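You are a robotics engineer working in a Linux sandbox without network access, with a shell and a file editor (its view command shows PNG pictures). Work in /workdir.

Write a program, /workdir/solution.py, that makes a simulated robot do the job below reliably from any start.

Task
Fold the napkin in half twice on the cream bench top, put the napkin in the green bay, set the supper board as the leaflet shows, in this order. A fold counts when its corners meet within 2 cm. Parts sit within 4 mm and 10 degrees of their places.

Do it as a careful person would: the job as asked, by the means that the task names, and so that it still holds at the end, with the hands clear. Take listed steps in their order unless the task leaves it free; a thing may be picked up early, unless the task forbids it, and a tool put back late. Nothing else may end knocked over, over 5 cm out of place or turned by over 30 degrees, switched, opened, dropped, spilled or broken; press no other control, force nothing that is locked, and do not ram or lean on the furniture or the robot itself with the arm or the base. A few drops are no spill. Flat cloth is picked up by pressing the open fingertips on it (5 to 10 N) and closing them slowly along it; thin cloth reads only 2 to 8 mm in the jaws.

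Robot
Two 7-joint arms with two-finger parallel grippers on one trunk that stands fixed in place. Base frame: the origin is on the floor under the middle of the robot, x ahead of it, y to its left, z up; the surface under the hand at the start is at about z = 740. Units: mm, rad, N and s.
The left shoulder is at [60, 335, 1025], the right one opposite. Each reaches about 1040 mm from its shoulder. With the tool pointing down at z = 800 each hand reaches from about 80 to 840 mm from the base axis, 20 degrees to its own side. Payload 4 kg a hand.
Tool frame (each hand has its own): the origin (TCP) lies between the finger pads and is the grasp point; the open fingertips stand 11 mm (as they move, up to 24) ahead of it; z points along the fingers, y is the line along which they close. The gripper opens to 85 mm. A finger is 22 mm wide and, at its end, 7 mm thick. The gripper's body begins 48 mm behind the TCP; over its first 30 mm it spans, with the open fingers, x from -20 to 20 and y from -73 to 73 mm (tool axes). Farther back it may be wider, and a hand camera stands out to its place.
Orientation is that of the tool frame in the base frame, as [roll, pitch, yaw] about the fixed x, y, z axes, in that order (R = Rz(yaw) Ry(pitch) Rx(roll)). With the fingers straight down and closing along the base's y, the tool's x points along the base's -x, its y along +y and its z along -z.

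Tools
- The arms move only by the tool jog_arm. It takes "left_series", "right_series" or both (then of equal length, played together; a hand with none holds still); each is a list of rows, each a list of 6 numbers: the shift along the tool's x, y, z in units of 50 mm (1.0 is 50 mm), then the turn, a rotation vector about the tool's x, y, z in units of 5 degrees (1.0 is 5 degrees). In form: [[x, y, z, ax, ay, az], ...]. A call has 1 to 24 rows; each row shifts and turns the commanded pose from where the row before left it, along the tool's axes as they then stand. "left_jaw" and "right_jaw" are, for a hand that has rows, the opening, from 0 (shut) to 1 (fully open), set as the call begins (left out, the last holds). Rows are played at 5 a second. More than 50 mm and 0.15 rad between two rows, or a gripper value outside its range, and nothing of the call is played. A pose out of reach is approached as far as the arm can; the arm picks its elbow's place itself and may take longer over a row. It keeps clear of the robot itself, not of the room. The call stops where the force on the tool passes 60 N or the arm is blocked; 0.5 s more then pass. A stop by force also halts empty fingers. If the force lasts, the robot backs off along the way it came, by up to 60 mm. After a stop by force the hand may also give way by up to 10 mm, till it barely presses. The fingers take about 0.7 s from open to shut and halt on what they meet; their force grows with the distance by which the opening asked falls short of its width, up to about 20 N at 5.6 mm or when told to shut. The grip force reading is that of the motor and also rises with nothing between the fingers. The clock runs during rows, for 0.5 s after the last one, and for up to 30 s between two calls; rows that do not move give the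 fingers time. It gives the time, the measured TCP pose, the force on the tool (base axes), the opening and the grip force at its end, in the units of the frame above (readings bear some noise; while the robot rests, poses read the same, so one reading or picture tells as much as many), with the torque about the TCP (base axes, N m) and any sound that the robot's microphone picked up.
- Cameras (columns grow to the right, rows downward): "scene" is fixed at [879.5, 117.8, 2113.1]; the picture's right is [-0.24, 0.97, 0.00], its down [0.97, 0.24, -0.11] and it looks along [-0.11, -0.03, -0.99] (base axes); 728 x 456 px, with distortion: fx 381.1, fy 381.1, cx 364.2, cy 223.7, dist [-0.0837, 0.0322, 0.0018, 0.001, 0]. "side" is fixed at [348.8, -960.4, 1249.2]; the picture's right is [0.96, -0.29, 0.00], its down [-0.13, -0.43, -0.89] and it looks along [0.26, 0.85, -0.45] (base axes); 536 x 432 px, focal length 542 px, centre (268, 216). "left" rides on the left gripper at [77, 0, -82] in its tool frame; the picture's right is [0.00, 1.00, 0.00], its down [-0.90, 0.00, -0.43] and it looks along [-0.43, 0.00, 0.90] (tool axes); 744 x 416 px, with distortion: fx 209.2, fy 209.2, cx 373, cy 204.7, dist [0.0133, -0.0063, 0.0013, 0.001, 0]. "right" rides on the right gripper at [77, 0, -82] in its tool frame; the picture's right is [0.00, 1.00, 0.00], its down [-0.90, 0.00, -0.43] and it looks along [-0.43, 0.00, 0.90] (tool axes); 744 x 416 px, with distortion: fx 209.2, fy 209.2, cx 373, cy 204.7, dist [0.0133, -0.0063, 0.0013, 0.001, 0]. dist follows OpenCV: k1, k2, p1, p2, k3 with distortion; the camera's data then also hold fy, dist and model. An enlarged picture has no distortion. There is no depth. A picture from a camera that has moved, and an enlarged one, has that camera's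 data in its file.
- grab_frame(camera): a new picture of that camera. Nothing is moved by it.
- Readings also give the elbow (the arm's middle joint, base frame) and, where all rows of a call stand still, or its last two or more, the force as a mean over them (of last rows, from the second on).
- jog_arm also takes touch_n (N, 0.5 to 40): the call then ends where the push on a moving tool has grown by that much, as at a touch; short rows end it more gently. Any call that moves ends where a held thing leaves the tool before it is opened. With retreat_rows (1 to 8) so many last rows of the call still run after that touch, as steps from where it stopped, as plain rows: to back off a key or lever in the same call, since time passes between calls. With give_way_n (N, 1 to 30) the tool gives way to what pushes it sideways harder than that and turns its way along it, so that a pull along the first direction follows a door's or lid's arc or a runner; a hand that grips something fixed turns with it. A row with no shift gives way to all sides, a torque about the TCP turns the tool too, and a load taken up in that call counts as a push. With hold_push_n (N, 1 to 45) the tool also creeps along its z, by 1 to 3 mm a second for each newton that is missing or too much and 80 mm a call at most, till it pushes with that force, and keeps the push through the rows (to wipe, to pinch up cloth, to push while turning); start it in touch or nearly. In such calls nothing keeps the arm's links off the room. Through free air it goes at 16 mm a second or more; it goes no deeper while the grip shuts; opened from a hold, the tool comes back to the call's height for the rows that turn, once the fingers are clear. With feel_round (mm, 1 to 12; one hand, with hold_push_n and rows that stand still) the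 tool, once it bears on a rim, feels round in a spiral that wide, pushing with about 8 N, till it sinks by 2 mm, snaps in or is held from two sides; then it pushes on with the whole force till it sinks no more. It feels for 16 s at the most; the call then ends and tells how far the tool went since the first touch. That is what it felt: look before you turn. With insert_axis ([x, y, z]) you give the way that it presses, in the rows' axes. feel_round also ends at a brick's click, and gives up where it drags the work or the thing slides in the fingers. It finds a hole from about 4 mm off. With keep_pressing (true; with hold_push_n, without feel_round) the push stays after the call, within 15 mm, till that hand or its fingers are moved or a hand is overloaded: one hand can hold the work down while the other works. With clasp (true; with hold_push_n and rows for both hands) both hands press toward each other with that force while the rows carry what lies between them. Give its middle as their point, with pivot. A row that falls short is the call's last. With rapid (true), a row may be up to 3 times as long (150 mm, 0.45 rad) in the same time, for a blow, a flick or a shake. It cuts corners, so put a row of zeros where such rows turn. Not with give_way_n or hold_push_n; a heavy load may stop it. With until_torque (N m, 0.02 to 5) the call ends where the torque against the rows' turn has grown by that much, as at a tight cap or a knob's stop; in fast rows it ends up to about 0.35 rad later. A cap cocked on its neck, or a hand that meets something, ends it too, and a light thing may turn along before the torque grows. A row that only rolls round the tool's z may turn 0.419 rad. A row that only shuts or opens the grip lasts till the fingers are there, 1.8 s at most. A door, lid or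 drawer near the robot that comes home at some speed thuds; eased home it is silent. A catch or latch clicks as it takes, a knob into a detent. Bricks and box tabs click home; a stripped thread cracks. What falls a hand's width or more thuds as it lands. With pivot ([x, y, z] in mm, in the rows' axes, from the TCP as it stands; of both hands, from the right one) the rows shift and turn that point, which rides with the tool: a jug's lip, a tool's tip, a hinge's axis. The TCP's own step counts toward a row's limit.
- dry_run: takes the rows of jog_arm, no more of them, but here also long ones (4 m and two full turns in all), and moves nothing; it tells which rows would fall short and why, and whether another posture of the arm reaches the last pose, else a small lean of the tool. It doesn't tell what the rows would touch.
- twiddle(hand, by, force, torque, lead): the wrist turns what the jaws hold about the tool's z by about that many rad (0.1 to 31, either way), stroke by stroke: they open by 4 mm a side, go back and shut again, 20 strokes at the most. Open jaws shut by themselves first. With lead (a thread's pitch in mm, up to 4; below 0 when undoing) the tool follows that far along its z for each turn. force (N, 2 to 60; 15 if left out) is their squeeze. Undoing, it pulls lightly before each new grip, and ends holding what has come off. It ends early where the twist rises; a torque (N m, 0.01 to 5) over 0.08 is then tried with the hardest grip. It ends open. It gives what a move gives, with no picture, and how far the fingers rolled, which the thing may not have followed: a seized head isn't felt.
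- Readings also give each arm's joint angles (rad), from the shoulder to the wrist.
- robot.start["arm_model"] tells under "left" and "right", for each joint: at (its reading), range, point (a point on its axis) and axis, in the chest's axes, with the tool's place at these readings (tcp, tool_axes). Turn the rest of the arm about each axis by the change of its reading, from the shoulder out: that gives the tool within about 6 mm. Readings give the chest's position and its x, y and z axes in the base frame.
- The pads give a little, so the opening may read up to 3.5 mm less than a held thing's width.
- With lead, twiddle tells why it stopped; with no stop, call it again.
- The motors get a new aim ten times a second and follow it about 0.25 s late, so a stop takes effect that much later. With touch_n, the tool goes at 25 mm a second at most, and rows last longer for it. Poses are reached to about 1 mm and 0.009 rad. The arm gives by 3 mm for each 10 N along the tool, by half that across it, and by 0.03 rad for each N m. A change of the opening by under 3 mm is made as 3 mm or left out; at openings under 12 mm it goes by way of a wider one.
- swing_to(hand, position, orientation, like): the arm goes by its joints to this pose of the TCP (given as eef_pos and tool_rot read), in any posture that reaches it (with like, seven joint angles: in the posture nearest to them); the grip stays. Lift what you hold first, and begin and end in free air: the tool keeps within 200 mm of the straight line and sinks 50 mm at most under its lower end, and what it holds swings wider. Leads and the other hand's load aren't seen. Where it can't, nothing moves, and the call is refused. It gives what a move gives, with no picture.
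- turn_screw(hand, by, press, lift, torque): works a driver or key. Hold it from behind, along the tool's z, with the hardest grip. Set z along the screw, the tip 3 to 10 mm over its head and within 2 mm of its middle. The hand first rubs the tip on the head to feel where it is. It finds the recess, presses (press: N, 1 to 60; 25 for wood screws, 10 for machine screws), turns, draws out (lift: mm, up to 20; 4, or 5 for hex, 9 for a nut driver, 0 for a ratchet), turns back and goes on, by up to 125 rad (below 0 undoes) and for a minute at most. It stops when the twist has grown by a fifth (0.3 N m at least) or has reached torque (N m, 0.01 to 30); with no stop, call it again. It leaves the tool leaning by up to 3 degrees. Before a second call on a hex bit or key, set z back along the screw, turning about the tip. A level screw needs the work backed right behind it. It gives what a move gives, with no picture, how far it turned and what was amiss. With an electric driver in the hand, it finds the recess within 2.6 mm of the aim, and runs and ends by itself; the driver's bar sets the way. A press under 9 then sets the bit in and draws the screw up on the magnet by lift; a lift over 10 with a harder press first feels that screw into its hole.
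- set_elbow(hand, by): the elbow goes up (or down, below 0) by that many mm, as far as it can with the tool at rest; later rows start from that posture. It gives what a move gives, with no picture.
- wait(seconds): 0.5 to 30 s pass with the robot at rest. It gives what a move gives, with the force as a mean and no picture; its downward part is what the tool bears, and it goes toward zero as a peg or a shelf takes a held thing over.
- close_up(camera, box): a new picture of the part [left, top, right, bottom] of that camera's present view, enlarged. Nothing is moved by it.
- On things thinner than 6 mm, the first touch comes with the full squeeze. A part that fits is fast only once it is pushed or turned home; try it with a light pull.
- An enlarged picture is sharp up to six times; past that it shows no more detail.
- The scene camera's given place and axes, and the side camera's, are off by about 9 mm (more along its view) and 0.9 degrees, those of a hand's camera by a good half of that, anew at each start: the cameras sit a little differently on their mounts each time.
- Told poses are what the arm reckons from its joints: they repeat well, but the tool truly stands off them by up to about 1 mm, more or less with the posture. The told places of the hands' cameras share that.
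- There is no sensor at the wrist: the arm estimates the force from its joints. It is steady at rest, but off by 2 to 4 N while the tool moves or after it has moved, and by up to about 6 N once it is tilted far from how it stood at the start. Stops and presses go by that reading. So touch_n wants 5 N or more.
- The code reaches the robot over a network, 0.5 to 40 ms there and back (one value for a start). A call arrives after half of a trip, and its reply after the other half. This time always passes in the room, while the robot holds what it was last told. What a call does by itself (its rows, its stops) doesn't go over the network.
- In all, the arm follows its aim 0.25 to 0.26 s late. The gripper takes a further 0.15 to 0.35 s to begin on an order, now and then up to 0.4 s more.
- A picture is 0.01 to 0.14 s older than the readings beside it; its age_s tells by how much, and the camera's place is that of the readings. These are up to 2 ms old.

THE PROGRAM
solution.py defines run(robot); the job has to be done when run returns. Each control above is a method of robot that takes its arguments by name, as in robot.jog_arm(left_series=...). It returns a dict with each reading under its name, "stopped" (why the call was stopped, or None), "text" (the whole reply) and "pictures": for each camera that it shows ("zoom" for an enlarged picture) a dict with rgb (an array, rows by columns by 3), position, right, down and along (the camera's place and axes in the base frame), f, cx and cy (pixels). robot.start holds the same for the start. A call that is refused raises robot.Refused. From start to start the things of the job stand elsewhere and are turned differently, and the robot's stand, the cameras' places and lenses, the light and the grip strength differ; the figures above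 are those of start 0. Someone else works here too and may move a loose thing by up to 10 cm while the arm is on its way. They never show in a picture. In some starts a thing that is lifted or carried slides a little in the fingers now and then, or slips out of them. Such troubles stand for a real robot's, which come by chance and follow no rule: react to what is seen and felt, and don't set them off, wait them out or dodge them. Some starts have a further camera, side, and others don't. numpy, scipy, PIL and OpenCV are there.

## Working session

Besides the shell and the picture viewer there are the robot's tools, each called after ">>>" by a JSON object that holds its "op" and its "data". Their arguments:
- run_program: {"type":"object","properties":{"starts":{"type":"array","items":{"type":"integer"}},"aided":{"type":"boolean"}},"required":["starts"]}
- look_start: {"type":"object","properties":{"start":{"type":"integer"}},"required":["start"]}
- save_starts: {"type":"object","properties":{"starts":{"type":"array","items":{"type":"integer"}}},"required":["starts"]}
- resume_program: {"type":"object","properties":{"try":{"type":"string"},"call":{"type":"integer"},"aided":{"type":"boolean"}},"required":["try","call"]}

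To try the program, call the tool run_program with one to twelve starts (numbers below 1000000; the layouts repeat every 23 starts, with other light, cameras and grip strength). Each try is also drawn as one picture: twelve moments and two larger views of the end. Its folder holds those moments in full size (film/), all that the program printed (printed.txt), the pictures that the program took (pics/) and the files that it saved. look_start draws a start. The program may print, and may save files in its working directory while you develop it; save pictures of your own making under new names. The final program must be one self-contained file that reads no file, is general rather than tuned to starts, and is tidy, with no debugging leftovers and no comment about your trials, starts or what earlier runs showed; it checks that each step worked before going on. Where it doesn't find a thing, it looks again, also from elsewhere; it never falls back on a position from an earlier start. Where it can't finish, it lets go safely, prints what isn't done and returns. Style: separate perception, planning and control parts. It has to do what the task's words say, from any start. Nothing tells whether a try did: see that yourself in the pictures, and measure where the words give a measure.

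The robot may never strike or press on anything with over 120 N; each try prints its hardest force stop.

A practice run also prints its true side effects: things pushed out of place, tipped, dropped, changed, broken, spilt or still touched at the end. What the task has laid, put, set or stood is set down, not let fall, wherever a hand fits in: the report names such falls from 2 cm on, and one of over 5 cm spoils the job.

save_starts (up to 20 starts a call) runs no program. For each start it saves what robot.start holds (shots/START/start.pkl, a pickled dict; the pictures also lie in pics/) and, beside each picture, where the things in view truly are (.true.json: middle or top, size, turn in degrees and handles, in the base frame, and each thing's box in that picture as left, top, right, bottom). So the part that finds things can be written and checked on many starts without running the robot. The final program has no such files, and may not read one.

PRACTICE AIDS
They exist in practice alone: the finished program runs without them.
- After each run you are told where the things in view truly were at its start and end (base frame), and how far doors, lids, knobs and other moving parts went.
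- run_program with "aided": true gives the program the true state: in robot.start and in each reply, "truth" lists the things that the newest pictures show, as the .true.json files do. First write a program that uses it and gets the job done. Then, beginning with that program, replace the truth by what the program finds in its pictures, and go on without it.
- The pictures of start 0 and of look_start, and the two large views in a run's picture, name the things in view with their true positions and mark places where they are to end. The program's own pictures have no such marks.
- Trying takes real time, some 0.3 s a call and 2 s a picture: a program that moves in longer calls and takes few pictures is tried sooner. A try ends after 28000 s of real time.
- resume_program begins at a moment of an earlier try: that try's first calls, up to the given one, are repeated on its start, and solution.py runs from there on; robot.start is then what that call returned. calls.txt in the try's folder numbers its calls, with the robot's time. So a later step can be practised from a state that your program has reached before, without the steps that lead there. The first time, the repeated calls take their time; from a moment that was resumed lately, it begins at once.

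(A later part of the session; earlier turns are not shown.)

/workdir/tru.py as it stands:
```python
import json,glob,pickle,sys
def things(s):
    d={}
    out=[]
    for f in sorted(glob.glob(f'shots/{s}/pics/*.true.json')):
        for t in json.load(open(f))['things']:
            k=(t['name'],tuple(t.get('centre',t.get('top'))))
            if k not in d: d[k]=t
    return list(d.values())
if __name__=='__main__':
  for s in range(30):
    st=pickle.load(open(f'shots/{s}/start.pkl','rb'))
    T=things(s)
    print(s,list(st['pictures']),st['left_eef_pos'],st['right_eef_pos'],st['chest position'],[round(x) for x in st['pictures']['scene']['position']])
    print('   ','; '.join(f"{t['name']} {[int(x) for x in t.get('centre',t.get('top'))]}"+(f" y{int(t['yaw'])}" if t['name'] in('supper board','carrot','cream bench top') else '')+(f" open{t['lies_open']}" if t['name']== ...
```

```bash
cd /workdir; cat src/9_job_cloth.py; cat devlib.py dev_cloth.py
```

```text
ROUNDS = 24         # moves that spreading the napkin may take


class Folder:
    """Spreads the napkin, folds it twice and lays it in the bay."""

    def __init__(self, place):
        self.place, self.rig = place, place.rig
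        self.middle = self.find()
        self.hands = sorted(HANDS, key=lambda hand: -norm(self.middle - self.rig.arms[hand].shoulder))
        self.arms = [self.rig.arms[hand] for hand in self.hands]
        self.hand, self.arm = self.hands[1], self.arms[1]
        self.room = self.last = None

    def find(self):
        """Where the napkin lies, as the scene camera shows it, or else a hand's over either end of the bench."""
        rig, bench = self.rig, self.place.bench
        for end in (None, 330, -330, 0):
            if end is None:
                rig.rest(*HANDS)
                view = rig.look("scene")
            else:
                point = bench.out([-120, end, 0])
                hand = min(HANDS, key=lambda each: norm(point - rig.arms[each].shoulder))
                rig.rest(other(hand))
                view = rig.view_past_fingers(hand, point, 620)
            try:
                return Cloth(view, bench, 620).middle
            except Failure:
                continue
        raise Failure("the napkin was not found")

    def look(self, height=2.0, distances=(620, 620, 680), hand=None):
        """The whole napkin, seen from above."""
        hand = hand or self.hand
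        self.rig.rest(other(hand))
        for distance in distances:
            view = self.rig.view_past_fingers(hand, self.middle, distance)
            cloth = Cloth(view, Pose.level(self.middle, self.place.bench.yaw, height), 380)
            self.middle = (cloth.outline.min(0) + cloth.outline.max(0)) / 2
            DBG(SNAPC(view, cloth, self.place.bench))
            self.cloth = cloth
            if cloth.whole:
                break
        return cloth

    def draw(self, pulls):
        """Pinches the napkin with each hand that has a pull, draws it along and lets go."""
        rig, ways = self.rig, {}
        DBG("  draw", {h: self.place.bench.into(p.points[np.linspace(0, len(p.points) - 1, 4).astype(int)])[:, :2].round().astype(int).tolist() for h, p in pulls.items()})
        for hand, pull in pulls.items():
            rig.hover(hand, pull.poses(rig.arms[hand])[0], 42)
        for hand, pull in pulls.items():
            for inward, opening in ((0, 42), (12, 54), (-6, 48)):
                pinch, poses = pull.poses(rig.arms[hand], inward)
                if rig.pinch({hand: pinch}, opening, 8):
                    ways[hand] = poses
                    break
        if len(ways) == len(pulls):
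            rig.follow(ways, step=22, turn=0.12)
            DBG("   drawn", [(rig.pose(h).p - ways[h][-1].p, rig.width(h)) for h in ways])
            end = np.mean([pull.points[-1] for pull in pulls.values()], 0)
            self.middle = end - 160 * unit(sum(toward(pull.headings[-1]) for pull in pulls.values()))
        rig.unpinch(list(pulls), 38)

    def slide(self, start, goal):
        """Presses on a spot of the napkin and slides it to a goal."""
        side = self.arm.outward(goal)
        self.rig.stroke(self.hand, shove_poses(self.arm, Pose.level(start, side), Pose.level(goal, side), 10), 10, 6)

    def open_out(self, cloth, edges):
        """Hangs the napkin by one of these edges and lays it flat, or else pulls on it so that this may be done."""
        arms = [self.rig.arms[hand] for hand in HANDS]
        strains = [strain(arms, [tip.spot for tip in edge]) + 9 * (min(self.room.inside(tip.spot, OVERHANG + 40) for tip in edge) < 10)
                   for edge in edges]
        DBG("  strains", np.round(strains, 2).tolist())
        if min(strains, default=np.inf) < 1.1:
            pulls = dict(zip(HANDS, plan_hang(arms, self.arms, self.room, edges[np.argmin(strains)])))
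            self.draw({hand: pulls[hand] for hand in self.hands})
            return
        self.last = plan_fetch(self.arm, arms, self.room, cloth, edges) or plan_opening(self.arm, self.room, cloth, self.last)
        if self.last:
            self.draw({self.hand: self.last})

    def spread(self):
        """Lays the napkin out flat where both hands can fold it. Returns the last look and the frame of the fold.

        Once it lies about flat, its corners are slid out to a square. One corner may stay tucked
        under: it falls open when the napkin is lifted for the fold.
        """
        tried = []
        for _ in range(ROUNDS):
            cloth = self.look()
            corners = cloth.corners()
            frame = fit_square(corners)
            goals = square_corners(frame)
            spokes = (goals - frame.p) / (DIAGONAL / 2)
            lacks = np.linalg.norm(goals - [above(tip.p) for tip in corners], axis=1)
            line, effort = fold_frame(self.arms, frame)
            DBG("  corners", "".join("T" if tip.true else "-" for tip in corners), np.round([np.degrees(tip.angle) for tip in corners]), lacks.round(), round(effort, 2))
            if cloth.share > 0.66 and np.sort(lacks)[2] < 70 and lacks.max() < 110 and effort < 1.6:
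                tries = np.array([sum(each @ spoke > 0.7 for each in tried) for spoke in spokes])
                wanted = (lacks > np.choose(tries, (14, 24, 34, np.inf), mode="clip")) & (lacks < [90 if tip.true else 70 for tip in corners])
                needs = lacks * wanted * (self.room.inside(goals - 30 * spokes, OVERHANG + 40) > 8)
                if needs.any():
                    index = needs.argmax()
                    DBG("  slide", index)
                    self.slide(corners[index].p - 24 * toward(corners[index].outward), goals[index] - 18 * spokes[index])
                    tried.append(spokes[index])
                    continue
                if np.sort(lacks)[2] < 26 and cloth.share > 0.82:
                    return cloth, line
            self.open_out(cloth, free_edges(corners))
            tried = []
        raise Failure("the napkin could not be spread out")

    def shove(self, start, goal, hand=None, opening=80.0):
        """Slides the folded napkin as a whole. Returns whether that was needed."""
        hand = hand or self.hand
        if norm(flat(goal.p - start.p)) < 6 and abs(wrap(goal.yaw - start.yaw)) < 0.08:
            return False
        self.rig.stroke(hand, shove_poses(self.rig.arms[hand], start, goal, opening), opening, 4)
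        self.middle = goal.p
        return True

    def frame(self, cloth, yaw, period=np.pi / 2):
        """The frame of the napkin's outline whose x axis is nearest to a direction."""
        frame = cloth.box()[0]
        return Pose.level(frame.p, yaw + wrap(frame.yaw - yaw, period), cloth.frame.p[2] - TOP)

    def look_in_grip(self, hand, frame):
        """The napkin round a frame, as the camera of a hand that holds it shows it."""
        view = self.rig.look(hand)
        cloth = Cloth(view, frame, 200)
        DBG(SNAPG(view, cloth, frame))
        return cloth

    def take_line(self, cloth, frame, offsets):
        """Pinches both ends of the white line along a frame's x axis, each so far to its left.

        Returns each hand's pleat, with x along the line, and the pose that it pinches in.
        """
        marks = []
        for sign, reach, offset in zip((-1, 1), np.nan_to_num(cloth.chord(frame), nan=SIDE / 2), offsets):
            cross = cloth.onto_line(frame.along(sign * (reach - 36)).turned(np.pi / 2)).turned(-np.pi / 2)
            marks.append(cloth.onto_line(cross.along(sign * (RIDGE - 3 * CELL))).along(0, offset).p)
        yaw = bearing(marks[1] - marks[0])
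        leans = fold_leans(self.arms, above(np.mean(marks, 0)), np.array(yaw))
        pinches = [fingertips(above(mark), tool_axes(yaw, float(lean))) for mark, lean in zip(marks, leans)]
        DBG("  spots", frame.into(marks)[:, :2].round().tolist(), np.degrees(leans), LOCAL(Pose.level(np.mean(marks, 0), yaw)))
        held = self.rig.pleat(dict(zip(self.hands, pinches)), FIRST_GATHER)
        return held, [Pose.level(mark, yaw) for mark in marks], pinches

    def fold_once(self):
        """Makes the first fold. Returns the strip's frame, with x from its closed edge to its open one.

        Both hands pinch up the fold's line, check that the halves are even, draw it taut and lay the
        hanging cloth down. The lower half takes the longer way round, so it is given a little more.
        """
        rig = self.rig
        cloth, frame = self.spread()
        DBG("SPREAD", Spy.me.n)
        side = np.sign(frame.into(self.arm.shoulder)[1])
        offsets = np.full(2, -2.5 * side)
        for allowed in (10, 11, 13, 16, np.inf):
            held, pleats, pinches = self.take_line(cloth, frame, offsets)
            if held:
                views = [self.look_in_grip(hand, pleat.raised(2)) for hand, pleat in zip(self.hands, pleats)]
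                legs = [view.legs(pleat.along(x), FIRST_GATHER) for view, pleat, x in zip(views, pleats, (-8, 8))]
                misses = np.nan_to_num(np.diff(legs)[:, 0] - 5 * side)
                DBG("  legs1", side, np.round(legs).tolist(), [v.chord(p.along(x).turned(np.pi / 2)).round().tolist() for v, p, x in zip(views, pleats, (-8, 8))], LOCAL(pleats[0].blend(pleats[1], 0.5)))
                if np.abs(misses).max() < allowed:
                    break
                offsets = offsets + np.clip(misses / 4, -3, 3)
            rig.unpinch(self.hands, FIRST_GATHER + 6, 5)
            cloth = self.look()
        else:
            raise Failure("the napkin could not be pinched up for its first fold")
        line = pleats[0].blend(pleats[1], 0.5)
        slack = np.clip(2 * RIDGE + 2 - norm(pleats[1].p - pleats[0].p), 0, 24)
        spots = [pleat.along(sign * slack / 2).p for pleat, sign in zip(pleats, (-1, 1))]
        for moves, step in zip(laying_ways(side * line.R[:, 1]), (25, 20, 16)):
            rig.follow({hand: [held_pose(arm, pinch.into(pleat.p), spot + move.p, move.R @ pinch.R, 4) for move in moves]
                        for hand, arm, pleat, spot, pinch in zip(self.hands, self.arms, pleats, spots, pinches)},
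                       step=step, turn=0.08)
            rig.pause(HANDS, 2)
            DBG("  at", [rig.width(h) for h in self.hands], SIDEV(rig, above(frame.p + moves[-1].p, 70 if step > 16 else 20), 240), LOCAL(line))
        rig.slip_off(HANDS)
        self.middle = frame.p
        strip = self.frame(self.look(5, (420, 540)), line.yaw - side * np.pi / 2)
        DBG("  after1", LOCAL(line))
        return strip

    def smooth_strip(self, frame):
        """Presses on both ends of the strip and draws them apart till it lies flat. Returns its frame."""
        for _ in range(3):
            frame = self.frame(self.look(5, (420, 540)), frame.yaw)
            outward = self.arms[0].outward(frame.p)
            line = Pose.level(frame.out([25, 0, 0]), outward + wrap(frame.yaw + np.pi / 2 - outward, np.pi))
            reaches = self.cloth.chord(line)
            DBG("  smooth", reaches, LOCAL(frame))
            if not reaches.sum() < SIDE - 12:
                break
            leans = fold_leans(self.arms, line.p, np.array(line.yaw))
            hold = self.rig.press({hand: fingertips(line.out([x, 0, 4]), tool_axes(line.yaw, float(lean)), 64)
                                   for hand, x, lean in zip(self.hands, (28 - reaches[0], reaches[1] - 28), leans)}, 64, 5)
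            shift = (SIDE + 16 - reaches.sum()) / 2 * line.R[:, 0]
            self.rig.follow({hand: [self.rig.pose(hand).moved(sign * shift)] for hand, sign in zip(self.hands, (-1, 1))},
                            step=5, **hold)
            self.rig.follow({hand: [self.rig.pose(hand).raised(70)] for hand in HANDS})
        return frame

    def take_strip(self, frame, offset):
        """Pinches the strip across its middle. Returns the pleat's frame, the pinch, and how long the legs are.

        The legs are those of the upper and the lower layer, to the right and the left; the lower
        shows only where it is the longer.
        """
        rig, hand, cloth = self.rig, self.hand, self.cloth
        marks = [cloth.onto_line(frame.along(x)).p for x in (-45, 55)]
        line = Pose.level(0.35 * marks[0] + 0.65 * marks[1], bearing(marks[1] - marks[0]), 3).along(0, offset)
        pinch = pinch_across(self.arm, line, SECOND_GATHER)
        DBG("  strip", frame.into(line.p)[:2], round(np.degrees(wrap(line.yaw - frame.yaw))), LOCAL(line))
        if not rig.pleat({hand: pinch}, SECOND_GATHER):
            return line, pinch, np.full((2, 2), np.nan)
        cloth = self.look_in_grip(hand, line)
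        upper = cloth.legs(line.along(38, 0, 2), SECOND_GATHER)
        beyond = np.maximum(cloth.chord(line.along(42).turned(np.pi / 2)) - upper, 0)
        lower = upper + np.where(beyond > 3, beyond, np.minimum(5 - beyond[::-1], beyond))
        DBG("  legs2", upper.round(), cloth.chord(line.along(42).turned(np.pi / 2)).round(), LOCAL(line))
        return line, pinch, np.array([upper, lower])

    def lifts_whole(self, line, pinch):
        """Lifts the pinched strip a little. Returns whether the ends of all its layers have followed."""
        self.rig.move(self.hand, pinch.raised(65), step=12)
        self.rig.pause([self.hand], 2)
        reaches = self.look_in_grip(self.hand, line).chord(line.along(30).turned(np.pi / 2))
        DBG("  lifted", self.rig.width(self.hand), reaches.round(), LOCAL(line))
        return self.rig.width(self.hand) > 0.6 and reaches.sum() < SIDE - SECOND_GATHER - 8

    def fold_again(self, frame):
        """Makes the second fold. Returns the square's frame, with x toward its closed corner."""
        rig, hand, offset = self.rig, self.hand, 0.0
        if pinch_across(self.arm, frame.along(20), SECOND_GATHER) is None:
            outward = self.arm.outward(frame.p)
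            goal = Pose.level(frame.p, outward + np.clip(wrap(frame.yaw - outward), -1.6, 1.6), 5)
            self.shove(frame, goal)
            frame = self.frame(self.look(5, (420, 540)), goal.yaw)
        for allowed in (15, 16, 18, 20, 25, np.inf):
            line, pinch, legs = self.take_strip(frame, offset)
            bottom = min((0, 1), key=lambda half: stagger(legs, half))
            if stagger(legs, bottom) < allowed and self.lifts_whole(line, pinch):
                break
            offset += np.clip(np.nan_to_num(np.diff(legs).mean()) / 5, -3, 3)
            rig.move(hand, pinch.raised(12), step=12)
            rig.unpinch([hand], SECOND_GATHER + 6, 7)
            frame = self.smooth_strip(frame)
        else:
            raise Failure("the napkin could not be pinched up for its second fold")
        poses, yaw = ironing_way(self.arm, self.room, pinch, above(line.p), bottom)
        rig.move(hand, pinch.raised(SIDE / 2), step=25)
        rig.move(hand, *rig.way(hand, poses[0]), step=25, turn=0.12)
        rig.move(hand, poses[1], step=20, turn=0.1)
        rig.pause([hand], 2)
        DBG("  hang", bottom, rig.width(hand), round(norm(rig.pose(hand).p - poses[1].p)), SIDEV(rig, poses[1].p - 50 * UP, 220))
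        rig.move(hand, *poses[2:], step=16)
        rig.slip_off([hand])
        self.middle = above(poses[-1].p - SIDE / 5 * self.place.bench.R[:, 0])
        frame = self.square(yaw + (bottom - 0.5) * 1.5 * np.pi)
        DBG("  after2", LOCAL(Pose.level(self.middle, yaw)))
        if self.cloth.share > 0.31:
            raise Failure("the second fold did not close")
        return frame

    def square(self, apex, height=8.0, hand=None):
        """The folded napkin's frame, with x toward the corner that is nearest to a direction."""
        frame = self.frame(self.look(height, (340, 480), hand), apex + np.pi / 4)
        return frame.turned(-np.pi / 4)

    def deliver(self, frame):
        rig = self.rig
        plan = plan_delivery(rig.arms, self.place.board, frame.p)
        DBG("  delivery", plan.hand, self.place.bench.into(plan.start.p), self.place.bench.into(plan.route[-1].p), round(np.degrees(wrap(plan.start.yaw - self.place.bench.yaw))))
        if self.shove(frame, plan.start, opening=60):
            frame = self.square(plan.start.yaw)
        hand = plan.hand
        rig.rest(other(hand))
        pinch, poses = plan.poses(rig.arms[hand], frame)
        rig.pleat({hand: pinch.raised(6)}, 78, 22)
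        DBG("  ", PEEK(rig, hand, self.place.bench))
        rig.move(hand, *poses, step=14)
        DBG("  ", rig.width(hand), PEEK(rig, hand, self.place.bench))
        rig.touch(hand, rig.pose(hand).raised(-20), 20)
        rig.pause([hand], 4, 72, hold_push_n=4, insert_axis=rig.downward(hand))
        rig.move(hand, rig.pose(hand).raised(70), step=14)
        self.middle = self.place.board.out(BAY_MIDDLE)
        frame = self.square(plan.route[-1].yaw, DECK + 8, hand)
        goal = Pose.level(self.place.board.out(BAY_MIDDLE), frame.yaw - wrap(frame.yaw - self.place.board.yaw - np.pi / 4, np.pi / 2))
        DBG("  in bay", goal.into(frame.p)[:2], round(np.degrees(wrap(frame.yaw - goal.yaw))))
        if norm(goal.into(frame.p)[:2]) < 30 and self.shove(frame, goal, hand, 60):
            self.square(goal.yaw, DECK + 8, hand)


import pickle
LOG = open('log.txt', 'w')
def DBG(*a): print(*a, file=LOG, flush=True)
class Spy:
    def __init__(s, robot):
        s.r = robot; s.start = dict(robot.start); s.Refused = robot.Refused; s.n = 0; Spy.me = s; s.truth = {}
        s.take(s.start)
        if 'scene' not in s.start['pictures'] or s.start.get('time', 0) > 0:
            s.start['pictures'] = {c: s.grab_frame(camera=c)['pictures'][c] for c in ('scene', 'left', 'right', 'side')}
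    def take(s, out):
        s.time = out.get('time', getattr(s, 'time', 0))
        if out.get('truth'):
            s.last = out['truth']
            for t in out['truth']: s.truth[t['name']] = t
    def __getattr__(s, name):
        def call(**k):
            out = getattr(s.r, name)(**k); s.n += 1; s.take(out)
            if out.get('stopped') and 'as much as was asked' not in out['stopped']: DBG('   STOP', s.n, out['stopped'][11:95])
            return out
        return call
def TRUE(kind, pose, tool):
    mid = pose.out([0, 0, kind.height / 2 if kind is not CARROT else 9.3]) if kind is not CANDLE else pose.out([0, 0, 26])
    c = [np.array(t['centre'], float) for t in getattr(Spy.me, 'last', []) if t['name'] == kind.name]
    return ('true', tool.R.T @ (min(c, key=lambda p: norm(p - mid)) - mid)) if c else ''
def true_bench():
    t = Spy.me.truth['cream bench top']; return Pose.level(t['top'], np.radians(t['yaw'] + 90))
def true_corners(): return np.array(Spy.me.truth['napkin']['own_corners'], float)
SNAP = [0]
def snap(view, centre, yaw, tag='', half=260):
    pts = grid(Pose.level(centre, yaw), half, half, 1.0)[::-1, ::-1]
    im = np.nan_to_num(np.dstack([view.sample(view.rgb[..., k], pts) for k in (2, 1, 0)])).astype(np.uint8).copy()
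    if 'napkin' in Spy.me.truth:
        for i, c in enumerate(Pose.level(centre, yaw).into(true_corners())):
            cv2.putText(im, str(i), (int(half - c[1]) + 4 * i - 6, int(half - c[0]) - 4), 0, .45, (255, 0, 0), 1); cv2.circle(im, (int(half - c[1]), int(half - c[0])), 2, (0, 255, 0), -1)
    cv2.putText(im, tag, (4, 18), 0, .6, (0, 0, 0), 2); cv2.imwrite('o%02d.png' % SNAP[0], im); SNAP[0] += 1
np.set_printoptions(precision=1, suppress=True, legacy='1.25')
def SNAPC(view, c, bench, half=330):
    fr = Pose.level(bench.out([-70, 330, 0]), bench.yaw, 2) if bench.into(c.middle)[1] > 60 else Pose.level(c.middle, bench.yaw, 2)
    pts = grid(fr, half, half, 1.5)[::-1, ::-1]
    im = np.nan_to_num(np.dstack([view.sample(view.rgb[..., k], pts) for k in (2, 1, 0)])).astype(np.uint8).copy()
    f = lambda P: tuple(int(x) for x in ((half - fr.into(P)[:2]) / 1.5)[::-1])
    tips = c.tips(); s = ''
    for t in tips:
        cv2.line(im, f(t.p), f(t.p + 20 * toward(t.outward)), (0, 255, 255), 2); cv2.putText(im, '%d' % (100 * t.lattice), f(t.p + 30 * toward(t.outward)), 0, .6, (0, 0, 0), 2)
    if 'napkin' in Spy.me.truth:
        C = true_corners()
        for i, q in enumerate(C): cv2.circle(im, f(q), 3, (0, 255, 0), -1); cv2.putText(im, str(i), f(q), 0, .6, (255, 0, 0), 2)
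        s = ' '.join('%d,%d,%d' % tuple(q) for q in bench.into(C)) + ' ' + ' '.join(f'{i}{j}:{norm(C[i] - C[j]):.0f}' for i in range(4) for j in range(i) if norm(C[i] - C[j]) < 80)
    cv2.imwrite('o%02d.png' % SNAP[0], im); SNAP[0] += 1
    fr, hf = c.box()
    return 'o%02d t%d n%d %.2f %s box %.0f %.0f | %s' % (SNAP[0] - 1, Spy.me.time, Spy.me.n, c.share, '' if c.whole else 'CUT', *(2 * hf), s)
def GAPS(C): return ' '.join(f'{i}{j}:{norm(C[i] - C[j]):.0f}' for i in range(4) for j in range(i) if norm(C[i] - C[j]) < 80)
def PEEK(rig, hand, bench):
    if 'napkin' not in Spy.me.truth: return ''
    v = rig.look(hand); cv2.imwrite('s%02d.png' % NS[0], v.rgb[::2, ::2, ::-1].astype(np.uint8)); NS[0] += 1
    C = true_corners(); return 's%02d z ' % (NS[0] - 1) + ' '.join('%d' % (q[2] - TOP) for q in C) + ' ' + GAPS(C)
NS = [0]
def SIDEV(rig, point, half=130, tag='', cam='side'):
    if cam not in rig.lenses: cam = 'scene'
    v = rig.look(cam, point + np.array([(sx * half, sy * half, sz * half * 0.6) for sx in (-1, 1) for sy in (-1, 1) for sz in (-1, 1)]) * 0.62)
    if 'napkin' not in Spy.me.truth: return ''
    im = v.rgb[..., ::-1].astype(np.uint8).copy(); C = true_corners()
    for i, q in enumerate(v.project(C)): cv2.putText(im, str(i), tuple(int(x) for x in q), 0, .5, (255, 0, 0), 2)
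    cv2.putText(im, tag, (60, 18), 0, .6, (0, 0, 0), 2); cv2.imwrite('s%02d.png' % NS[0], im); NS[0] += 1
    return 's%02d %s z ' % (NS[0] - 1, tag) + ' '.join('%d' % (q[2] - TOP) for q in C) + ' ' + GAPS(C)
class FakePlace:
    def __init__(s, rig):
        s.rig = rig; rig.look('scene'); s.bench = true_bench()
        s.board = Pose.level(s.bench.out([-110, -170, 0]), s.bench.yaw - np.pi / 2)
def quick(robot):
    rig = Rig(Spy(robot)); key = round(float(rig.lenses['left'].f), 1), round(float(rig.lenses['scene'].f), 1)
    if key in CAL:
        place = FakePlace(rig)
        for c in rig.mounts: rig.mounts[c], rig.tints[c] = (np.array(x) for x in CAL[key][c])
    else:
        place = Workplace(rig); DBG('CAL[%r] = %r' % (key, {c: (rig.mounts[c].round(4).tolist(), rig.tints[c].round(3).tolist()) for c in rig.mounts}))
    f = Folder.__new__(Folder); f.place, f.rig = place, rig; f.middle = above(true_corners().mean(0))
    if norm(true_corners() - true_corners().mean(0)) < 400: f.middle = above(Spy.me.truth['napkin']['centre'])
    f.hands = sorted(HANDS, key=lambda hand: -norm(f.middle - rig.arms[hand].shoulder))
    f.arms = [rig.arms[h] for h in f.hands]; f.hand, f.arm = f.hands[1], f.arms[1]; f.last = None
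    f.room = Room(Surroundings(place.bench, place.board, []))
    return rig, f
CAL = {}
CAL[(209.2, 381.1)] = {'scene': ([0.0, 0.0, 0.0, 0.0, 0.0, 0.0], [-0.046, -0.002]), 'left': ([3.3044, -3.0781, 1.4102, 1.0903, -0.341, 0.9611], [-0.028, 0.013]), 'right': ([3.2907, 4.0438, 1.1519, 1.1622, -1.0307, 0.5878], [-0.032, 0.01]), 'side': ([0.0, 0.0, 0.0, 0.0, 0.0, 0.0], [0.0, 0.0])}
def TIPV(rig, hand, tag='', half=50):
    v = rig.look(hand, rig.pose(hand).out(np.array([(x, y, 22) for x in (-10, 45) for y in (-half, half)])))
    im = v.rgb[..., ::-1].astype(np.uint8).copy(); C = true_corners()
    cv2.putText(im, tag, (90, 30), 0, 1, (0, 0, 0), 2); cv2.imwrite('s%02d.png' % NS[0], im); NS[0] += 1
    return 's%02d %s z ' % (NS[0] - 1, tag) + ' '.join('%d' % (q[2] - TOP) for q in C) + ' ' + GAPS(C)
def LOCAL(frame): return str(frame.into(true_corners()).round().astype(int).tolist()).replace(' ', '') if 'napkin' in Spy.me.truth else ''
NG = [0]
def SNAPG(view, c, frame):
    pts = grid(frame, 170, 170, 1.0)[::-1, ::-1]
    im = np.nan_to_num(np.dstack([view.sample(view.rgb[..., k], pts) for k in (2, 1, 0)])).astype(np.uint8).copy()
    for q in frame.into(c.outline)[::4]: cv2.circle(im, (int(170 - q[1]), int(170 - q[0])), 0, (0, 255, 255), -1)
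    if 'napkin' in Spy.me.truth:
        for i, q in enumerate(frame.into(true_corners())): cv2.circle(im, (int(170 - q[1]), int(170 - q[0])), 2, (0, 255, 0), -1)
    cv2.imwrite('g%02d.png' % NG[0], im); NG[0] += 1
    return 'g%02d n%d' % (NG[0] - 1, Spy.me.n)
def run(robot):
    rig = Rig(Spy(robot))
    try:
        place = Workplace(rig)
        DBG('CAL[%r] = %r' % ((round(float(rig.lenses['left'].f), 1), round(float(rig.lenses['scene'].f), 1)), {c: (rig.mounts[c].round(4).tolist(), rig.tints[c].round(3).tolist()) for c in rig.mounts}))
        setter = Setter(place); setter.survey([step.kind for step in LEAFLET])
        folder = Folder(place)
        setter.clear_way(folder.middle)
        folder.room = Room(setter.world())
        strip = folder.fold_once(); DBG('FOLD1', Spy.me.n)
        square = folder.fold_again(strip); DBG('FOLD2', Spy.me.n)
        folder.deliver(square); DBG('DONE', Spy.me.n)
    except Failure as e:
        print(e); DBG(e)
```

```bash
cd /workdir; cat src/8_job_board.py
```

```text
# ======================================================================================
# The job
# ======================================================================================

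class Workplace:
    """Finds the bench and the board, and calibrates the hands' cameras on the board."""

    def __init__(self, rig):
        self.rig = rig
        rig.rest(*HANDS)
        rough = self.search_board()
        seats = rough.out([105, 0, DECK])
        self.near, self.far = sorted(HANDS, key=lambda hand: norm(seats - rig.arms[hand].shoulder))
        self.board = self.calibrate(rough)
        self.bench = self.locate_bench()

    def search_board(self):
        rig = self.rig
        board = find_board(rig.look("scene"))
        for hand, side in ((hand, side) for side in (0.0, 0.7, -0.7) for hand in HANDS):
            if board is not None:
                return board
            spot = above(rig.arms[hand].shoulder + 650 * toward(side))
            board = find_board(rig.view_from_above(hand, spot, 520, 600))
            rig.rest(hand)
        raise Failure("the supper board was not found")

    def overview(self, hand, board):
        """A view of the whole board, from which the camera's colour cast is taken."""
        rig = self.rig
        view = rig.view_from_above(hand, board.p, 420, 200)
        rig.tints[hand] += bench_colour(view, board) - BENCH_COLOUR
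        return view

    def calibrate(self, board):
        rig, hand = self.rig, self.near
        for _ in range(3):
            views = [self.overview(hand, board)]
            board = find_board(views[0]) or board
            board, _, _ = fit_board(views, board, rig.mounts[hand], (16, 8))
            seats = board.out([105, 0, DECK])
            views += [rig.view_from_above(hand, seats, 260, 105, turn, lean)
                      for turn, lean in ((0, 0.25), (1.2, 0.1), (-1.2, 0.1))]
            board, mount, agree = fit_board(views, board, rig.mounts[hand], (12, 8, 4, 3, 2), free_mount=True)
            if agree > 700:
                break
        else:
            raise Failure("the hand's camera could not be calibrated on the board")
        rig.mounts[hand] = mount
        rig.rest(hand)
        views = [self.overview(self.far, board), rig.view_from_above(self.far, board.p, 300, 140, lean=0.3)]
        _, mount, agree = fit_board(views, board, np.zeros(6), (16, 10, 6, 3, 2), False, True)
        if agree > 250:
            rig.mounts[self.far] = mount
        rig.rest(self.far)
        return board

    def locate_bench(self):
        """The bench from the fixed camera, shifted by that camera's error at the board."""
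        view = self.rig.look("scene")
        seen = find_board(view) or self.board
        self.rig.tints["scene"] += bench_colour(view, seen) - BENCH_COLOUR
        return find_bench(view, seen).moved(self.board.p - seen.p)

    def refit_board(self, view, hand):
        """Follows the board, which is loose, in a view of a part of it. Returns whether it showed."""
        for reaches, enough in (((3, 2), 90), ((12, 6, 3, 2), 160)):
            board, _, agree = fit_board([view], self.board, self.rig.mounts[hand], reaches)
            DBG("  refit", reaches, agree, board.p - self.board.p)
            if agree > enough:
                self.board = board
                return True
        return False


@dataclass
class Hold:
    """A part in a hand: its pose in the tool, and that pose as the hand's camera alone would have it."""
    step: Step
    plan: Transfer
    shape: Kind
    pose: Pose
    seen: Pose


class Setter:
    """Sets the loose parts on the board."""

    def __init__(self, place):
        self.place, self.rig = place, place.rig
        self.loose, self.seated, self.phantoms = [], [], []
        self.free_spot = None

    def world(self, without=None):
        parts = [part for part in self.loose + self.seated if part is not without]
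        return Surroundings(self.place.bench, self.place.board, parts)

    def add_loose(self, part):
        self.loose = [old for old in self.loose if not same_spot(old, part)] + [part]

    def note(self, view):
        """Brings the list of loose parts up to date with a view."""
        for part in find_parts(view, self.place.board):
            on_bench = np.all(np.abs(self.place.bench.into(part.pose.p)[:2]) < np.array(BENCH_SIZE) / 2 + 10)
            doubtful = part.support < 0.45 and any(same_spot(part, ghost) for ghost in self.phantoms)
            if on_bench and not doubtful and not any(same_spot(part, done) for done in self.seated):
                self.add_loose(part)

    def survey(self, wanted):
        """Looks over the bench from one place after another till the wanted kinds are found."""
        board, bench = self.place.board, self.place.bench
        middle = bench.into(board.p)
        spots = ((-120, 70), (-40, -240), (-150, -120), (-100, 260), (80, -280), (0, 0), (-150, -330), (60, 300))
        for x, y in spots:
            spot = bench.out(middle + [x, y, 0])
            hand = min(HANDS, key=lambda name: norm(spot - self.rig.arms[name].shoulder)
                       + 150 * (name != self.place.near))
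            self.rig.rest(other(hand))
            self.note(self.rig.view_from_above(hand, spot, 400, 230))
            if all(sum(part.kind is kind for part in self.loose) >= wanted.count(kind) for kind in wanted):
                return

    def seat_pose(self, step):
        """Where a part belongs; one that goes on another follows that one's place."""
        pose = step.pose(self.place.board)
        if step.stacked:
            pose.p[:2] = self.seated[-1].pose.p[:2]
        return pose

    def next_stop(self, step, part):
        """The step itself; but a part that may lie askew on the board is first stood on the bench."""
        board = self.place.board
        if (self.free_spot is None or not floor_height(board, part.pose.p)
                or norm(part.pose.p - step.pose(board).p) < 2.0 or part.pose.p[2] > TOP + DECK + RIM):
            return step
        return Step(step.kind, tuple(board.into(self.free_spot.p)), play=0, turn=self.free_spot.yaw - board.yaw)

    def sight(self, hand, part):
        """A close look at a resting part. Returns it as it lies, or None if it isn't there."""
        view = self.rig.look(hand, surround(part, 17))
        return with_star_turn(view, track_part(view, part, resting_motions(part.kind)))

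    def approach(self, step):
        """Brings a hand over the part, as it lies when the hand gets there.

        Returns the part, the step that it takes next, and the plan for that.
        """
        rig, kind = self.rig, step.kind
        for _ in range(8):
            if not any(part.kind is kind for part in self.loose):
                self.survey([kind])
            part = max((part for part in self.loose if part.kind is kind),
                       key=lambda part: part.support, default=None)
            if part is None:
                break
            plan = plan_transfer(rig.arms, self.world(part), part, self.seat_pose(self.next_stop(step, part)))
            rig.rest(other(plan.hand))
            rig.travel(plan.hand, plan.grasp(part).raised(HOVER), opening=kind.grip_width + SPARE)
            rig.pause([plan.hand])
            self.loose.remove(part)
            self.note(rig.look(plan.hand, part.pose.p + lathe(((150, 0),), 8)))
            close = self.sight(plan.hand, part)
            DBG("  approach", kind.name, plan.hand, close and (close.pose.p - part.pose.p, round(close.support, 2)))
            if close is not None:
                self.add_loose(close)
                stop, arm = self.next_stop(step, close), {plan.hand: rig.arms[plan.hand]}
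                return close, stop, plan_transfer(arm, self.world(close), close, self.seat_pose(stop))
            self.phantoms.append(part)
        raise Failure(f"the {kind.name} was not found")

    def pick(self, step):
        """Takes hold of a part. Returns the hold, or None if that failed."""
        rig, kind = self.rig, step.kind
        part, stop, plan = self.approach(step)
        hand = plan.hand
        rig.travel(hand, plan.grasp(part).raised(HOVER), clear=0)
        rig.move(hand, plan.grasp(part).raised(kind.height - kind.grip_height + 10), step=30)
        rig.pause([hand])
        seen, hold = self.sight(hand, part), None
        if seen is not None and norm(seen.pose.p - part.pose.p) < 3:
            grasp = plan.grasp(part).moved((seen.pose.p - part.pose.p) / 2)
            rig.touch(hand, grasp, 2, step=4)
            if norm(rig.pose(hand).p - grasp.p) < 4:
                for opening in closing_steps(kind):
                    rig.grip([hand], opening)
                hold = self.measure_hold(stop, plan, part)
        if hold is None:
            DBG("  pick failed", seen and seen.pose.p - part.pose.p, rig.width(hand), rig.pose(hand).p - plan.grasp(part).p)
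            self.let_go(hand, kind)
            return None
        self.loose.remove(part)
        if not floor_height(self.place.board, part.pose.p):
            self.free_spot = part.pose
        return hold

    def measure_hold(self, step, plan, part):
        """How a part that still rests on its surface sits between the closed fingers."""
        rig, hand, kind = self.rig, plan.hand, part.kind
        tool = rig.pose(hand)
        if kind is not PIE and abs(rig.width(hand) + 1 - kind.grip_width) > 4:
            return None
        pose = Pose(part.pose.p, spin(plan.pick_yaw))
        shape = squeezed(kind, tool.R[:, 1] @ pose.R, rig.width(hand))
        view = rig.look(hand, surround(part, 12))
        rested = track_part(view, Part(shape, pose), resting_motions(kind))
        DBG("  hold", rig.width(hand), rig.reading[hand + "_grasp_force"], rested and (tool.R.T @ (rested.pose.p - pose.p), round(rested.support, 2)))
        if rested is None:
            return None
        seen = fit_outlines(view, shape, rested.pose, sliding_motions(kind, tool))
        return Hold(step, plan, shape, tool.inverse() @ rested.pose, tool.inverse() @ seen.pose)

    def still_held(self, hold):
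        """Looks at the part in the hand, and takes in how far it has slid."""
        rig, hand, kind = self.rig, hold.plan.hand, hold.step.kind
        rig.pause([hand])
        if kind is not PIE and rig.width(hand) < closing_steps(kind)[-1] + 3:
            DBG("  lost", rig.width(hand), (rig.pose(hand) @ hold.pose).p)
            return False
        tool = rig.pose(hand)
        before = Part(hold.shape, tool @ hold.seen)
        view = rig.look(hand, surround(before, 16))
        motions = sliding_motions(kind, tool)
        now = track_part(view, before, motions)
        if now is None:
            DBG("  lost or unseen", rig.width(hand), (rig.pose(hand) @ hold.pose).p)
            return kind is not PIE
        still = fit_outlines(view, hold.shape, before.pose, motions[1:2], (1.5, 1.0))
        slide = tool.inverse() @ now.pose @ hold.seen.inverse()
        DBG("  held", rig.width(hand), slide.out(hold.seen.p) - hold.seen.p, np.degrees(rotvec(slide.R))[1].round(1), round(now.support, 2), round(still.support, 2), TRUE(kind, tool @ hold.pose, tool))
        if still.support < 0.7 * now.support:
            hold.pose, hold.seen = slide @ hold.pose, slide @ hold.seen
        return True

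    def let_go(self, hand, kind):
        self.rig.grip([hand], kind.grip_width + SPARE)
        self.rig.move(hand, self.rig.pose(hand).raised(HOVER), step=20)
        self.rig.pause([hand])

    def target(self, hold):
        """The tool's pose with the held part in its seat."""
        seat = self.seat_pose(hold.step)
        return Pose(seat.p, spin(seat.yaw + hold.plan.seat_turn)) @ hold.pose.inverse()

    def carry(self, hold):
        """Takes a part, as low as is clear, to just over its seat. Returns whether it is still held."""
        rig, hand, step = self.rig, hold.plan.hand, hold.step
        start = rig.pose(hand)
        rig.move(hand, start.raised(10), step=5)
        if not self.still_held(hold):
            return False
        target = self.target(hold)
        load = np.vstack([gripper_points(step.kind.grip_width), hold.pose.out(footprint(step.kind))])
        hover = target.raised(self.world().carrying_height(start, target, load, step.sink + 14))
        DBG("  lift", hover.p[2] - start.p[2])
        for _ in range(3):
            lifted = Pose(np.r_[rig.pose(hand).p[:2], hover.p[2]], rig.pose(hand).R)
            stopped = rig.move(hand, lifted, *rig.way(hand, hover, lifted), target.raised(step.sink + 14), step=30)
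            if not self.still_held(hold):
                return False
            if not stopped:
                break
        return True

    def lower(self, hold):
        """Lowers a part into its seat, trying a little to each side if it meets the rim."""
        rig, hand, step = self.rig, hold.plan.hand, hold.step
        for x, y in ((0, 0), (0, 0), (1, 0), (-1, 0), (0, 1), (0, -1), (2, 0), (-2, 0), (0, 0)):
            if (x, y) == (0, 0):
                rig.move(hand, self.target(hold).raised(step.sink + 14), step=10)
                if not self.still_held(hold):
                    return
                if step in LEAFLET and not step.stacked:
                    self.place.refit_board(rig.look(hand, self.seat_pose(step).p + lathe(((95, 0),), 8)), hand)
            target = self.target(hold)
            target = target.moved(step.play * flat(target.R @ [x, y, 0]))
            rig.settle(hand, target.raised(step.sink + 4), step=12)
            rig.touch(hand, target.raised(-5.0), 7.0, step=1.5 if step.sink < 10 else 2.5)
            DBG("  gap", (x, y), rig.pose(hand).p - target.p, rig.reading[hand + "_ft_force"])
            if rig.pose(hand).p[2] - target.p[2] < max(2.8, step.sink / 3) or not step.play:
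                return
            rig.move(hand, rig.pose(hand).raised(3))
        rig.touch(hand, self.target(hold), 0)

    def is_seated(self, step, part):
        seat = step.pose(self.place.board)
        turn = wrap(part.pose.yaw - seat.yaw, step.kind.period) if step.kind.period else 0.0
        DBG("  seated", seat.into(part.pose.p), round(np.degrees(turn)), round(part.support, 2))
        return norm(part.pose.p - seat.p) < (3.5 if step.stacked else 2.8) and abs(turn) < np.radians(7)

    def set_part(self, step):
        for _ in range(8):
            hold = self.pick(step)
            if hold is None:
                continue
            hand = hold.plan.hand
            if self.carry(hold):
                self.lower(hold)
            last_seen = self.rig.pose(hand) @ hold.pose
            self.let_go(hand, step.kind)
            part = self.sight(hand, Part(step.kind, self.seat_pose(hold.step)))
            DBG(step.kind.name, self.rig.reading["time"], part is not None)
            if part is not None and step not in LEAFLET:
                self.add_loose(part)
                return
            if part is not None and self.is_seated(step, part):
                self.seated.append(part)
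                return
            height = floor_height(self.place.board, last_seen.p)
            self.add_loose(part or Part(step.kind, Pose.level(last_seen.p, last_seen.yaw, height), 2.0))
        raise Failure(f"the {step.kind.name} could not be set in its place")

    def clear_way(self, napkin):
        """Stands the parts that lie between the napkin and the bay somewhere else on the bench."""
        bay, run_up = bay_entry(self.place.board, napkin)
        for part in list(self.loose):
            x, y, _ = bay.into(part.pose.p)
            if part.kind is not REST and x < 0 and abs(y) < 120 + part.kind.radius:
                spot = plan_parking(self.rig.arms[self.place.near], Room(self.world(part)), bay, part)
                DBG("clear", part.kind.name, self.place.bench.into(spot))
                part.support = 3.0
                self.set_part(Step(part.kind, tuple(self.place.board.into(spot)), play=0))

    def set_board(self):
        for step in LEAFLET:
            self.set_part(step)
```

```bash
cd /workdir; cat lg.py mont.py om.py t25.py; ls runs | tail -12; ls runs/077_start0
```

```text
import sys,re,glob,json
import numpy as np
# lg.py run [starts] : compact history
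def C(l):
    m=re.findall(r'\[\[-?\d+,-?\d+,-?\d+\].*\]\]',l); return np.array(json.loads(m[-1])) if m else None
def mx(c): return int(max(np.linalg.norm(a-b) for a in c for b in c))
for d in sorted(glob.glob(f'runs/{sys.argv[1]}_start*'),key=lambda d:int(d.split('start')[1])):
    s=d.split('start')[1]
    if len(sys.argv)>2 and s not in sys.argv[2:]: continue
    out=[]; L=open(d+'/log.txt').read().split('\n'); stage=0
    for l in L:
        w=l.split()
        if not w: continue
        if w[0] in('SPREAD','FOLD1','FOLD2','DONE'): out.append(w[0][0]+w[0][-1]+'@'+w[1]); stage={'SPREAD':1,'FOLD1':2,'FOLD2':3,'DONE':4}[w[0]]
        elif re.match(r'o\d\d ',l):
            if stage==0: out.append(f'|{w[0][1:]}:{w[3][1:]}')
            elif '|' in l and l.split('|')[1].strip():
                c=np.array([[int(x) for x in t.split(',')] for t in l.split('|')[1].split()[:4]]); D=np.linalg.norm(c[:,None]-c,axis=2)
                if mx(c)<150: out.append(f'<{mx(c)}>')
                else:
                    p=min(((D[0,1],D[2,3]),(D[0,3],D[1,2])),key=sum); out.append('<%d/%d>'%p)
        elif w[0]=='corners': out.append(w[1]+str(max(int(float(x)) for x in l.split('[')[2].split(']')[0].split())))
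        elif w[0]=='draw': out.append('HANG' if l.count('[[')==2 else 'pull')
        elif w[0]=='slide': out.append('sl')
        elif w[0]=='smooth': out.append('sm')
        elif w[0]=='pleat': out.append('P'+'/'.join(re.findall(r"', (\d+\.\d)",l)))
        elif w[0]=='pinch' and w[2]=='0.0,': out.append('MISS')
        elif 'STOP' in l or 'short' in l or l.startswith('the '): out.append('!'+l.strip()[:30])
    print(s,' '.join(out))
import sys,glob,cv2,numpy as np,os
# mont.py [run dir|-] cols cellw cellh pattern...
d=sys.argv[1]
if d=='-': d=sorted(glob.glob('runs/*'))[-1]
cols,w,h=map(int,sys.argv[2:5])
fs=[]
for p in sys.argv[5:] or ['pics/*.png']:
    fs+=sorted(glob.glob(os.path.join(d,p)))
fs=[f for f in fs if '/000_' not in f]
ims=[]
for f in fs:
    im=cv2.imread(f); k=min(w/im.shape[1],h/im.shape[0]); im=cv2.resize(im,None,fx=k,fy=k,interpolation=cv2.INTER_AREA)
    c=np.zeros((h,w,3),np.uint8); c[:im.shape[0],:im.shape[1]]=im[:h,:w]
    cv2.putText(c,os.path.basename(f)[:-4],(4,14),0,.5,(0,255,255),1); ims.append(c)
while len(ims)%cols: ims.append(ims[0]*0)
cv2.imwrite('v/m.png',np.vstack([np.hstack(ims[i:i+cols]) for i in range(0,len(ims),cols)])); print(d,len(fs))
import sys,glob,cv2,numpy as np,os
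# om.py runprefix [cell]  -> montage of o*.png, one try after another
ds=sorted(glob.glob(f'runs/{sys.argv[1]}*')); w=int(sys.argv[2]) if len(sys.argv)>2 else 250
pat=sys.argv[3] if len(sys.argv)>3 else 'o*.png'
cols=1500//w; ims=[]
for d in ds:
    for f in sorted(glob.glob(d+'/'+pat)):
        im=cv2.resize(cv2.imread(f),(w,w),interpolation=cv2.INTER_AREA); cv2.putText(im,d.split('start')[1]+' '+os.path.basename(f)[:-4],(3,14),0,.5,(0,0,0),2); ims.append(im)
while len(ims)%cols: ims.append(ims[0]*0)
cv2.imwrite('v/m.png',np.vstack([np.hstack(ims[i:i+cols]) for i in range(0,len(ims),cols)]))
# mock run: kinematic robot, recorded or synthetic looks.  t25.py run_dir first_look last_look
import sys,re,os,glob,json,pickle,time
os.chdir('/workdir'); src=open('solution.py').read().replace("open('log.txt', 'w')","sys.stdout")
exec(compile(src,'solution.py','exec'))
from tru import things
def SNAPC(*a): return ''
def PEEK(*a): return ''
SIDEV=TIPV=SNAPG=LOCAL=PEEK
true_corners=lambda: np.zeros((4,3))
CURE=CLOSED=0
def pic(path):
    j=json.load(open(path.replace('.png','.json'))); j['rgb']=cv2.imread(path)[:,:,::-1].copy(); return j
class Bot:
    Refused=KeyError
    def __init__(s,st): s.start=st; s.r={k:v for k,v in st.items() if k!='pictures'}; s.r['stopped']=None; s.worst=0
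    def jog_arm(s,**k):
        r=s.r=dict(s.r)
        for h in HANDS:
            if h+'_series' not in k: continue
            P=Pose(np.array(r[h+'_eef_pos'],float),Rotation.from_euler('xyz',r[h+'_tool_rot']).as_matrix())
            for row in k[h+'_series']:
                assert norm(row[:3])<=1.001 and norm(row[3:])*np.radians(5)<=.1501,row
                Q=P@Pose(np.array(row[:3])*50,rot(np.radians(5)*np.array(row[3:])))
                if k.get('touch_n') and Q.out([0,0,22])[2]<TOP+3: break
                P=Q; st=ARMS[h].stretch(P)
                if st>735: print('   !! stretch',h,round(st),BENCH.into(P.p))
            r[h+'_eef_pos']=P.p.tolist(); r[h+'_tool_rot']=Rotation.from_matrix(P.R).as_euler('xyz').tolist()
            if h+'_jaw' in k: r[h+'_width']=max(2.1,85*k[h+'_jaw'])
        return r
class Fake:
    red,yellow='r','y'
    def __init__(s,fr,hx,hy): s.fr,s.h=fr,(hx,hy)
    def sample(s,im,pts):
        l=s.fr.into(pts)[...,:2]; ins=(np.abs(l)<s.h).all(-1); line=(np.abs(wrap(l,39.))<2.5).any(-1)&(np.abs(l)<np.array(s.h)-8).all(-1)
        return np.where(ins&~line,1.,.05).astype(np.float32) if im=='r' else np.where(ins,0.,.2).astype(np.float32)
d=sys.argv[1]; s=int(d.split('start')[1]); T=things(s); g=lambda n:[t for t in T if t['name']==n]
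st=pickle.load(open(f'shots/{s}/start.pkl','rb'))
b=g('cream bench top')[0]; BENCH=bench=Pose.level(b['top'],np.radians(b['yaw']+90))
bd=g('green bay')[0]; board=Pose.level(bd['top'],np.radians(bd['yaw'])); board=board.moved(board.R@[100,0,0])
parts=[Part(k,Pose.level(t['centre'],np.radians(t.get('yaw',0)))) for k in {s.kind for s in LEAFLET} for t in g(k.name)]
parts=[p for p in parts if bench.into(p.pose.p)[1]<70 or p.kind.name!='candle ring']
L=[l for l in open(f'runs/{d}/log.txt') if re.match(r'o\d\d ',l)]; F=sorted(glob.glob(f'runs/{d}/pics/*_zoom.png'))[-len(L):]
LOOKS=list(zip(L,F))[int(sys.argv[2]):int(sys.argv[3])+1]
class Place: pass
place=Place(); place.bench,place.board=bench,board; place.rig=Rig(Spy(Bot(st))); ARMS=place.rig.arms
state={}
class Mock(Folder):
    def find(s): return np.array(g('napkin')[0]['centre'])
    def look(s,height=2.,distances=(),hand=None):
        if LOOKS:
            l,f=LOOKS.pop(0); C=bench.out(np.array([[float(x) for x in w.split(',')] for w in l.split('|')[1].split()[:4]])); print(l[:3])
            v=View(pic(f),np.zeros(6),(0,0)); pts=grid(Pose.level(bench.out([100,400,0]),0),150,150,10); r=v.sample(v.red,pts); y=v.sample(v.yellow,pts); ok=r<np.nanpercentile(r,30)
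            v=View(pic(f),np.zeros(6),(np.nanmedian(r[ok])-0.05,np.nanmedian(y[ok])-0.2)); s.cloth=Cloth(v,Pose.level(C.mean(0),bench.yaw,2),380)
        else:
            fr=state.setdefault('fr',Pose.level(bench.out([-170,300,0]),bench.yaw)); s.cloth=Cloth(Fake(fr,*state.setdefault('h',[154,154])),Pose.level(fr.p,bench.yaw,height),380)
        s.middle=s.cloth.middle; return s.cloth
    def draw(s,pulls):
        super().draw(pulls)
        if len(pulls)==2: state['fr']=Pose.level(s.middle+27*unit(sum(toward(p.headings[-1]) for p in pulls.values())),pulls['left'].headings[-1]+np.pi/4)
    def shove(s,a,b,*k,**kk):
        r=super().shove(a,b,*k,**kk); state['fr']=b@a.inverse()@state['fr'] if r else state['fr']; return r
    def look_in_grip(s,hand,frame):
        one=state['h'][0]>100 and state['h'][1]>100; g=(23 if one else 34)+(22 if s.rig.pose(hand).p[2]>TOP+70 else 0)
        class G(Fake):
            def sample(t,im,pts):
                l=frame.into(pts); l[...,1]+=np.sign(l[...,1])*g; return Fake.sample(Fake(Pose.level((0,0),0),*t.h),im,l+[0,0,TOP])
        return Cloth(G(frame,*((60,154) if one else (78,154))),frame,200)
    def take_line(s,cloth,frame,*k):
        r=super().take_line(cloth,frame,*k); LOOKS.clear(); state['h']=[154,154]; state['line']=frame; return r
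def slip(hands):
    Rig.slip_off(place.rig,hands)
    if len(hands)==2: state['fr']=state['line']; state['h']=[154,77]
    else: state['fr']=Pose.level(place.rig.pose(hands[0]).p-65*bench.R[:,0],bench.yaw); state['h']=[77,77]
place.rig.slip_off=slip
f=Mock(place); f.room=Room(Surroundings(bench,board,parts)); t0=time.time()
fr=f.fold_once(); state["h"]=[140,77]; f.smooth_strip(fr); state["h"]=[154,77]; f.look(); fr=f.fold_again(fr); f.deliver(fr); print('mock done',round(time.time()-t0))
075_start0
076_start0
077_start0
077_start10
077_start13
077_start18
077_start2
077_start22
077_start3
077_start5
077_start7
077_start9
calls.txt
film
film.png
g00.png
g01.png
g02.png
g03.png
log.txt
o00.png
o01.png
o02.png
o03.png
o04.png
o05.png
o06.png
o07.png
o08.png
pics
printed.txt
s00.png
s01.png
s02.png
s03.png
s04.png
s05.png
solution.py
```

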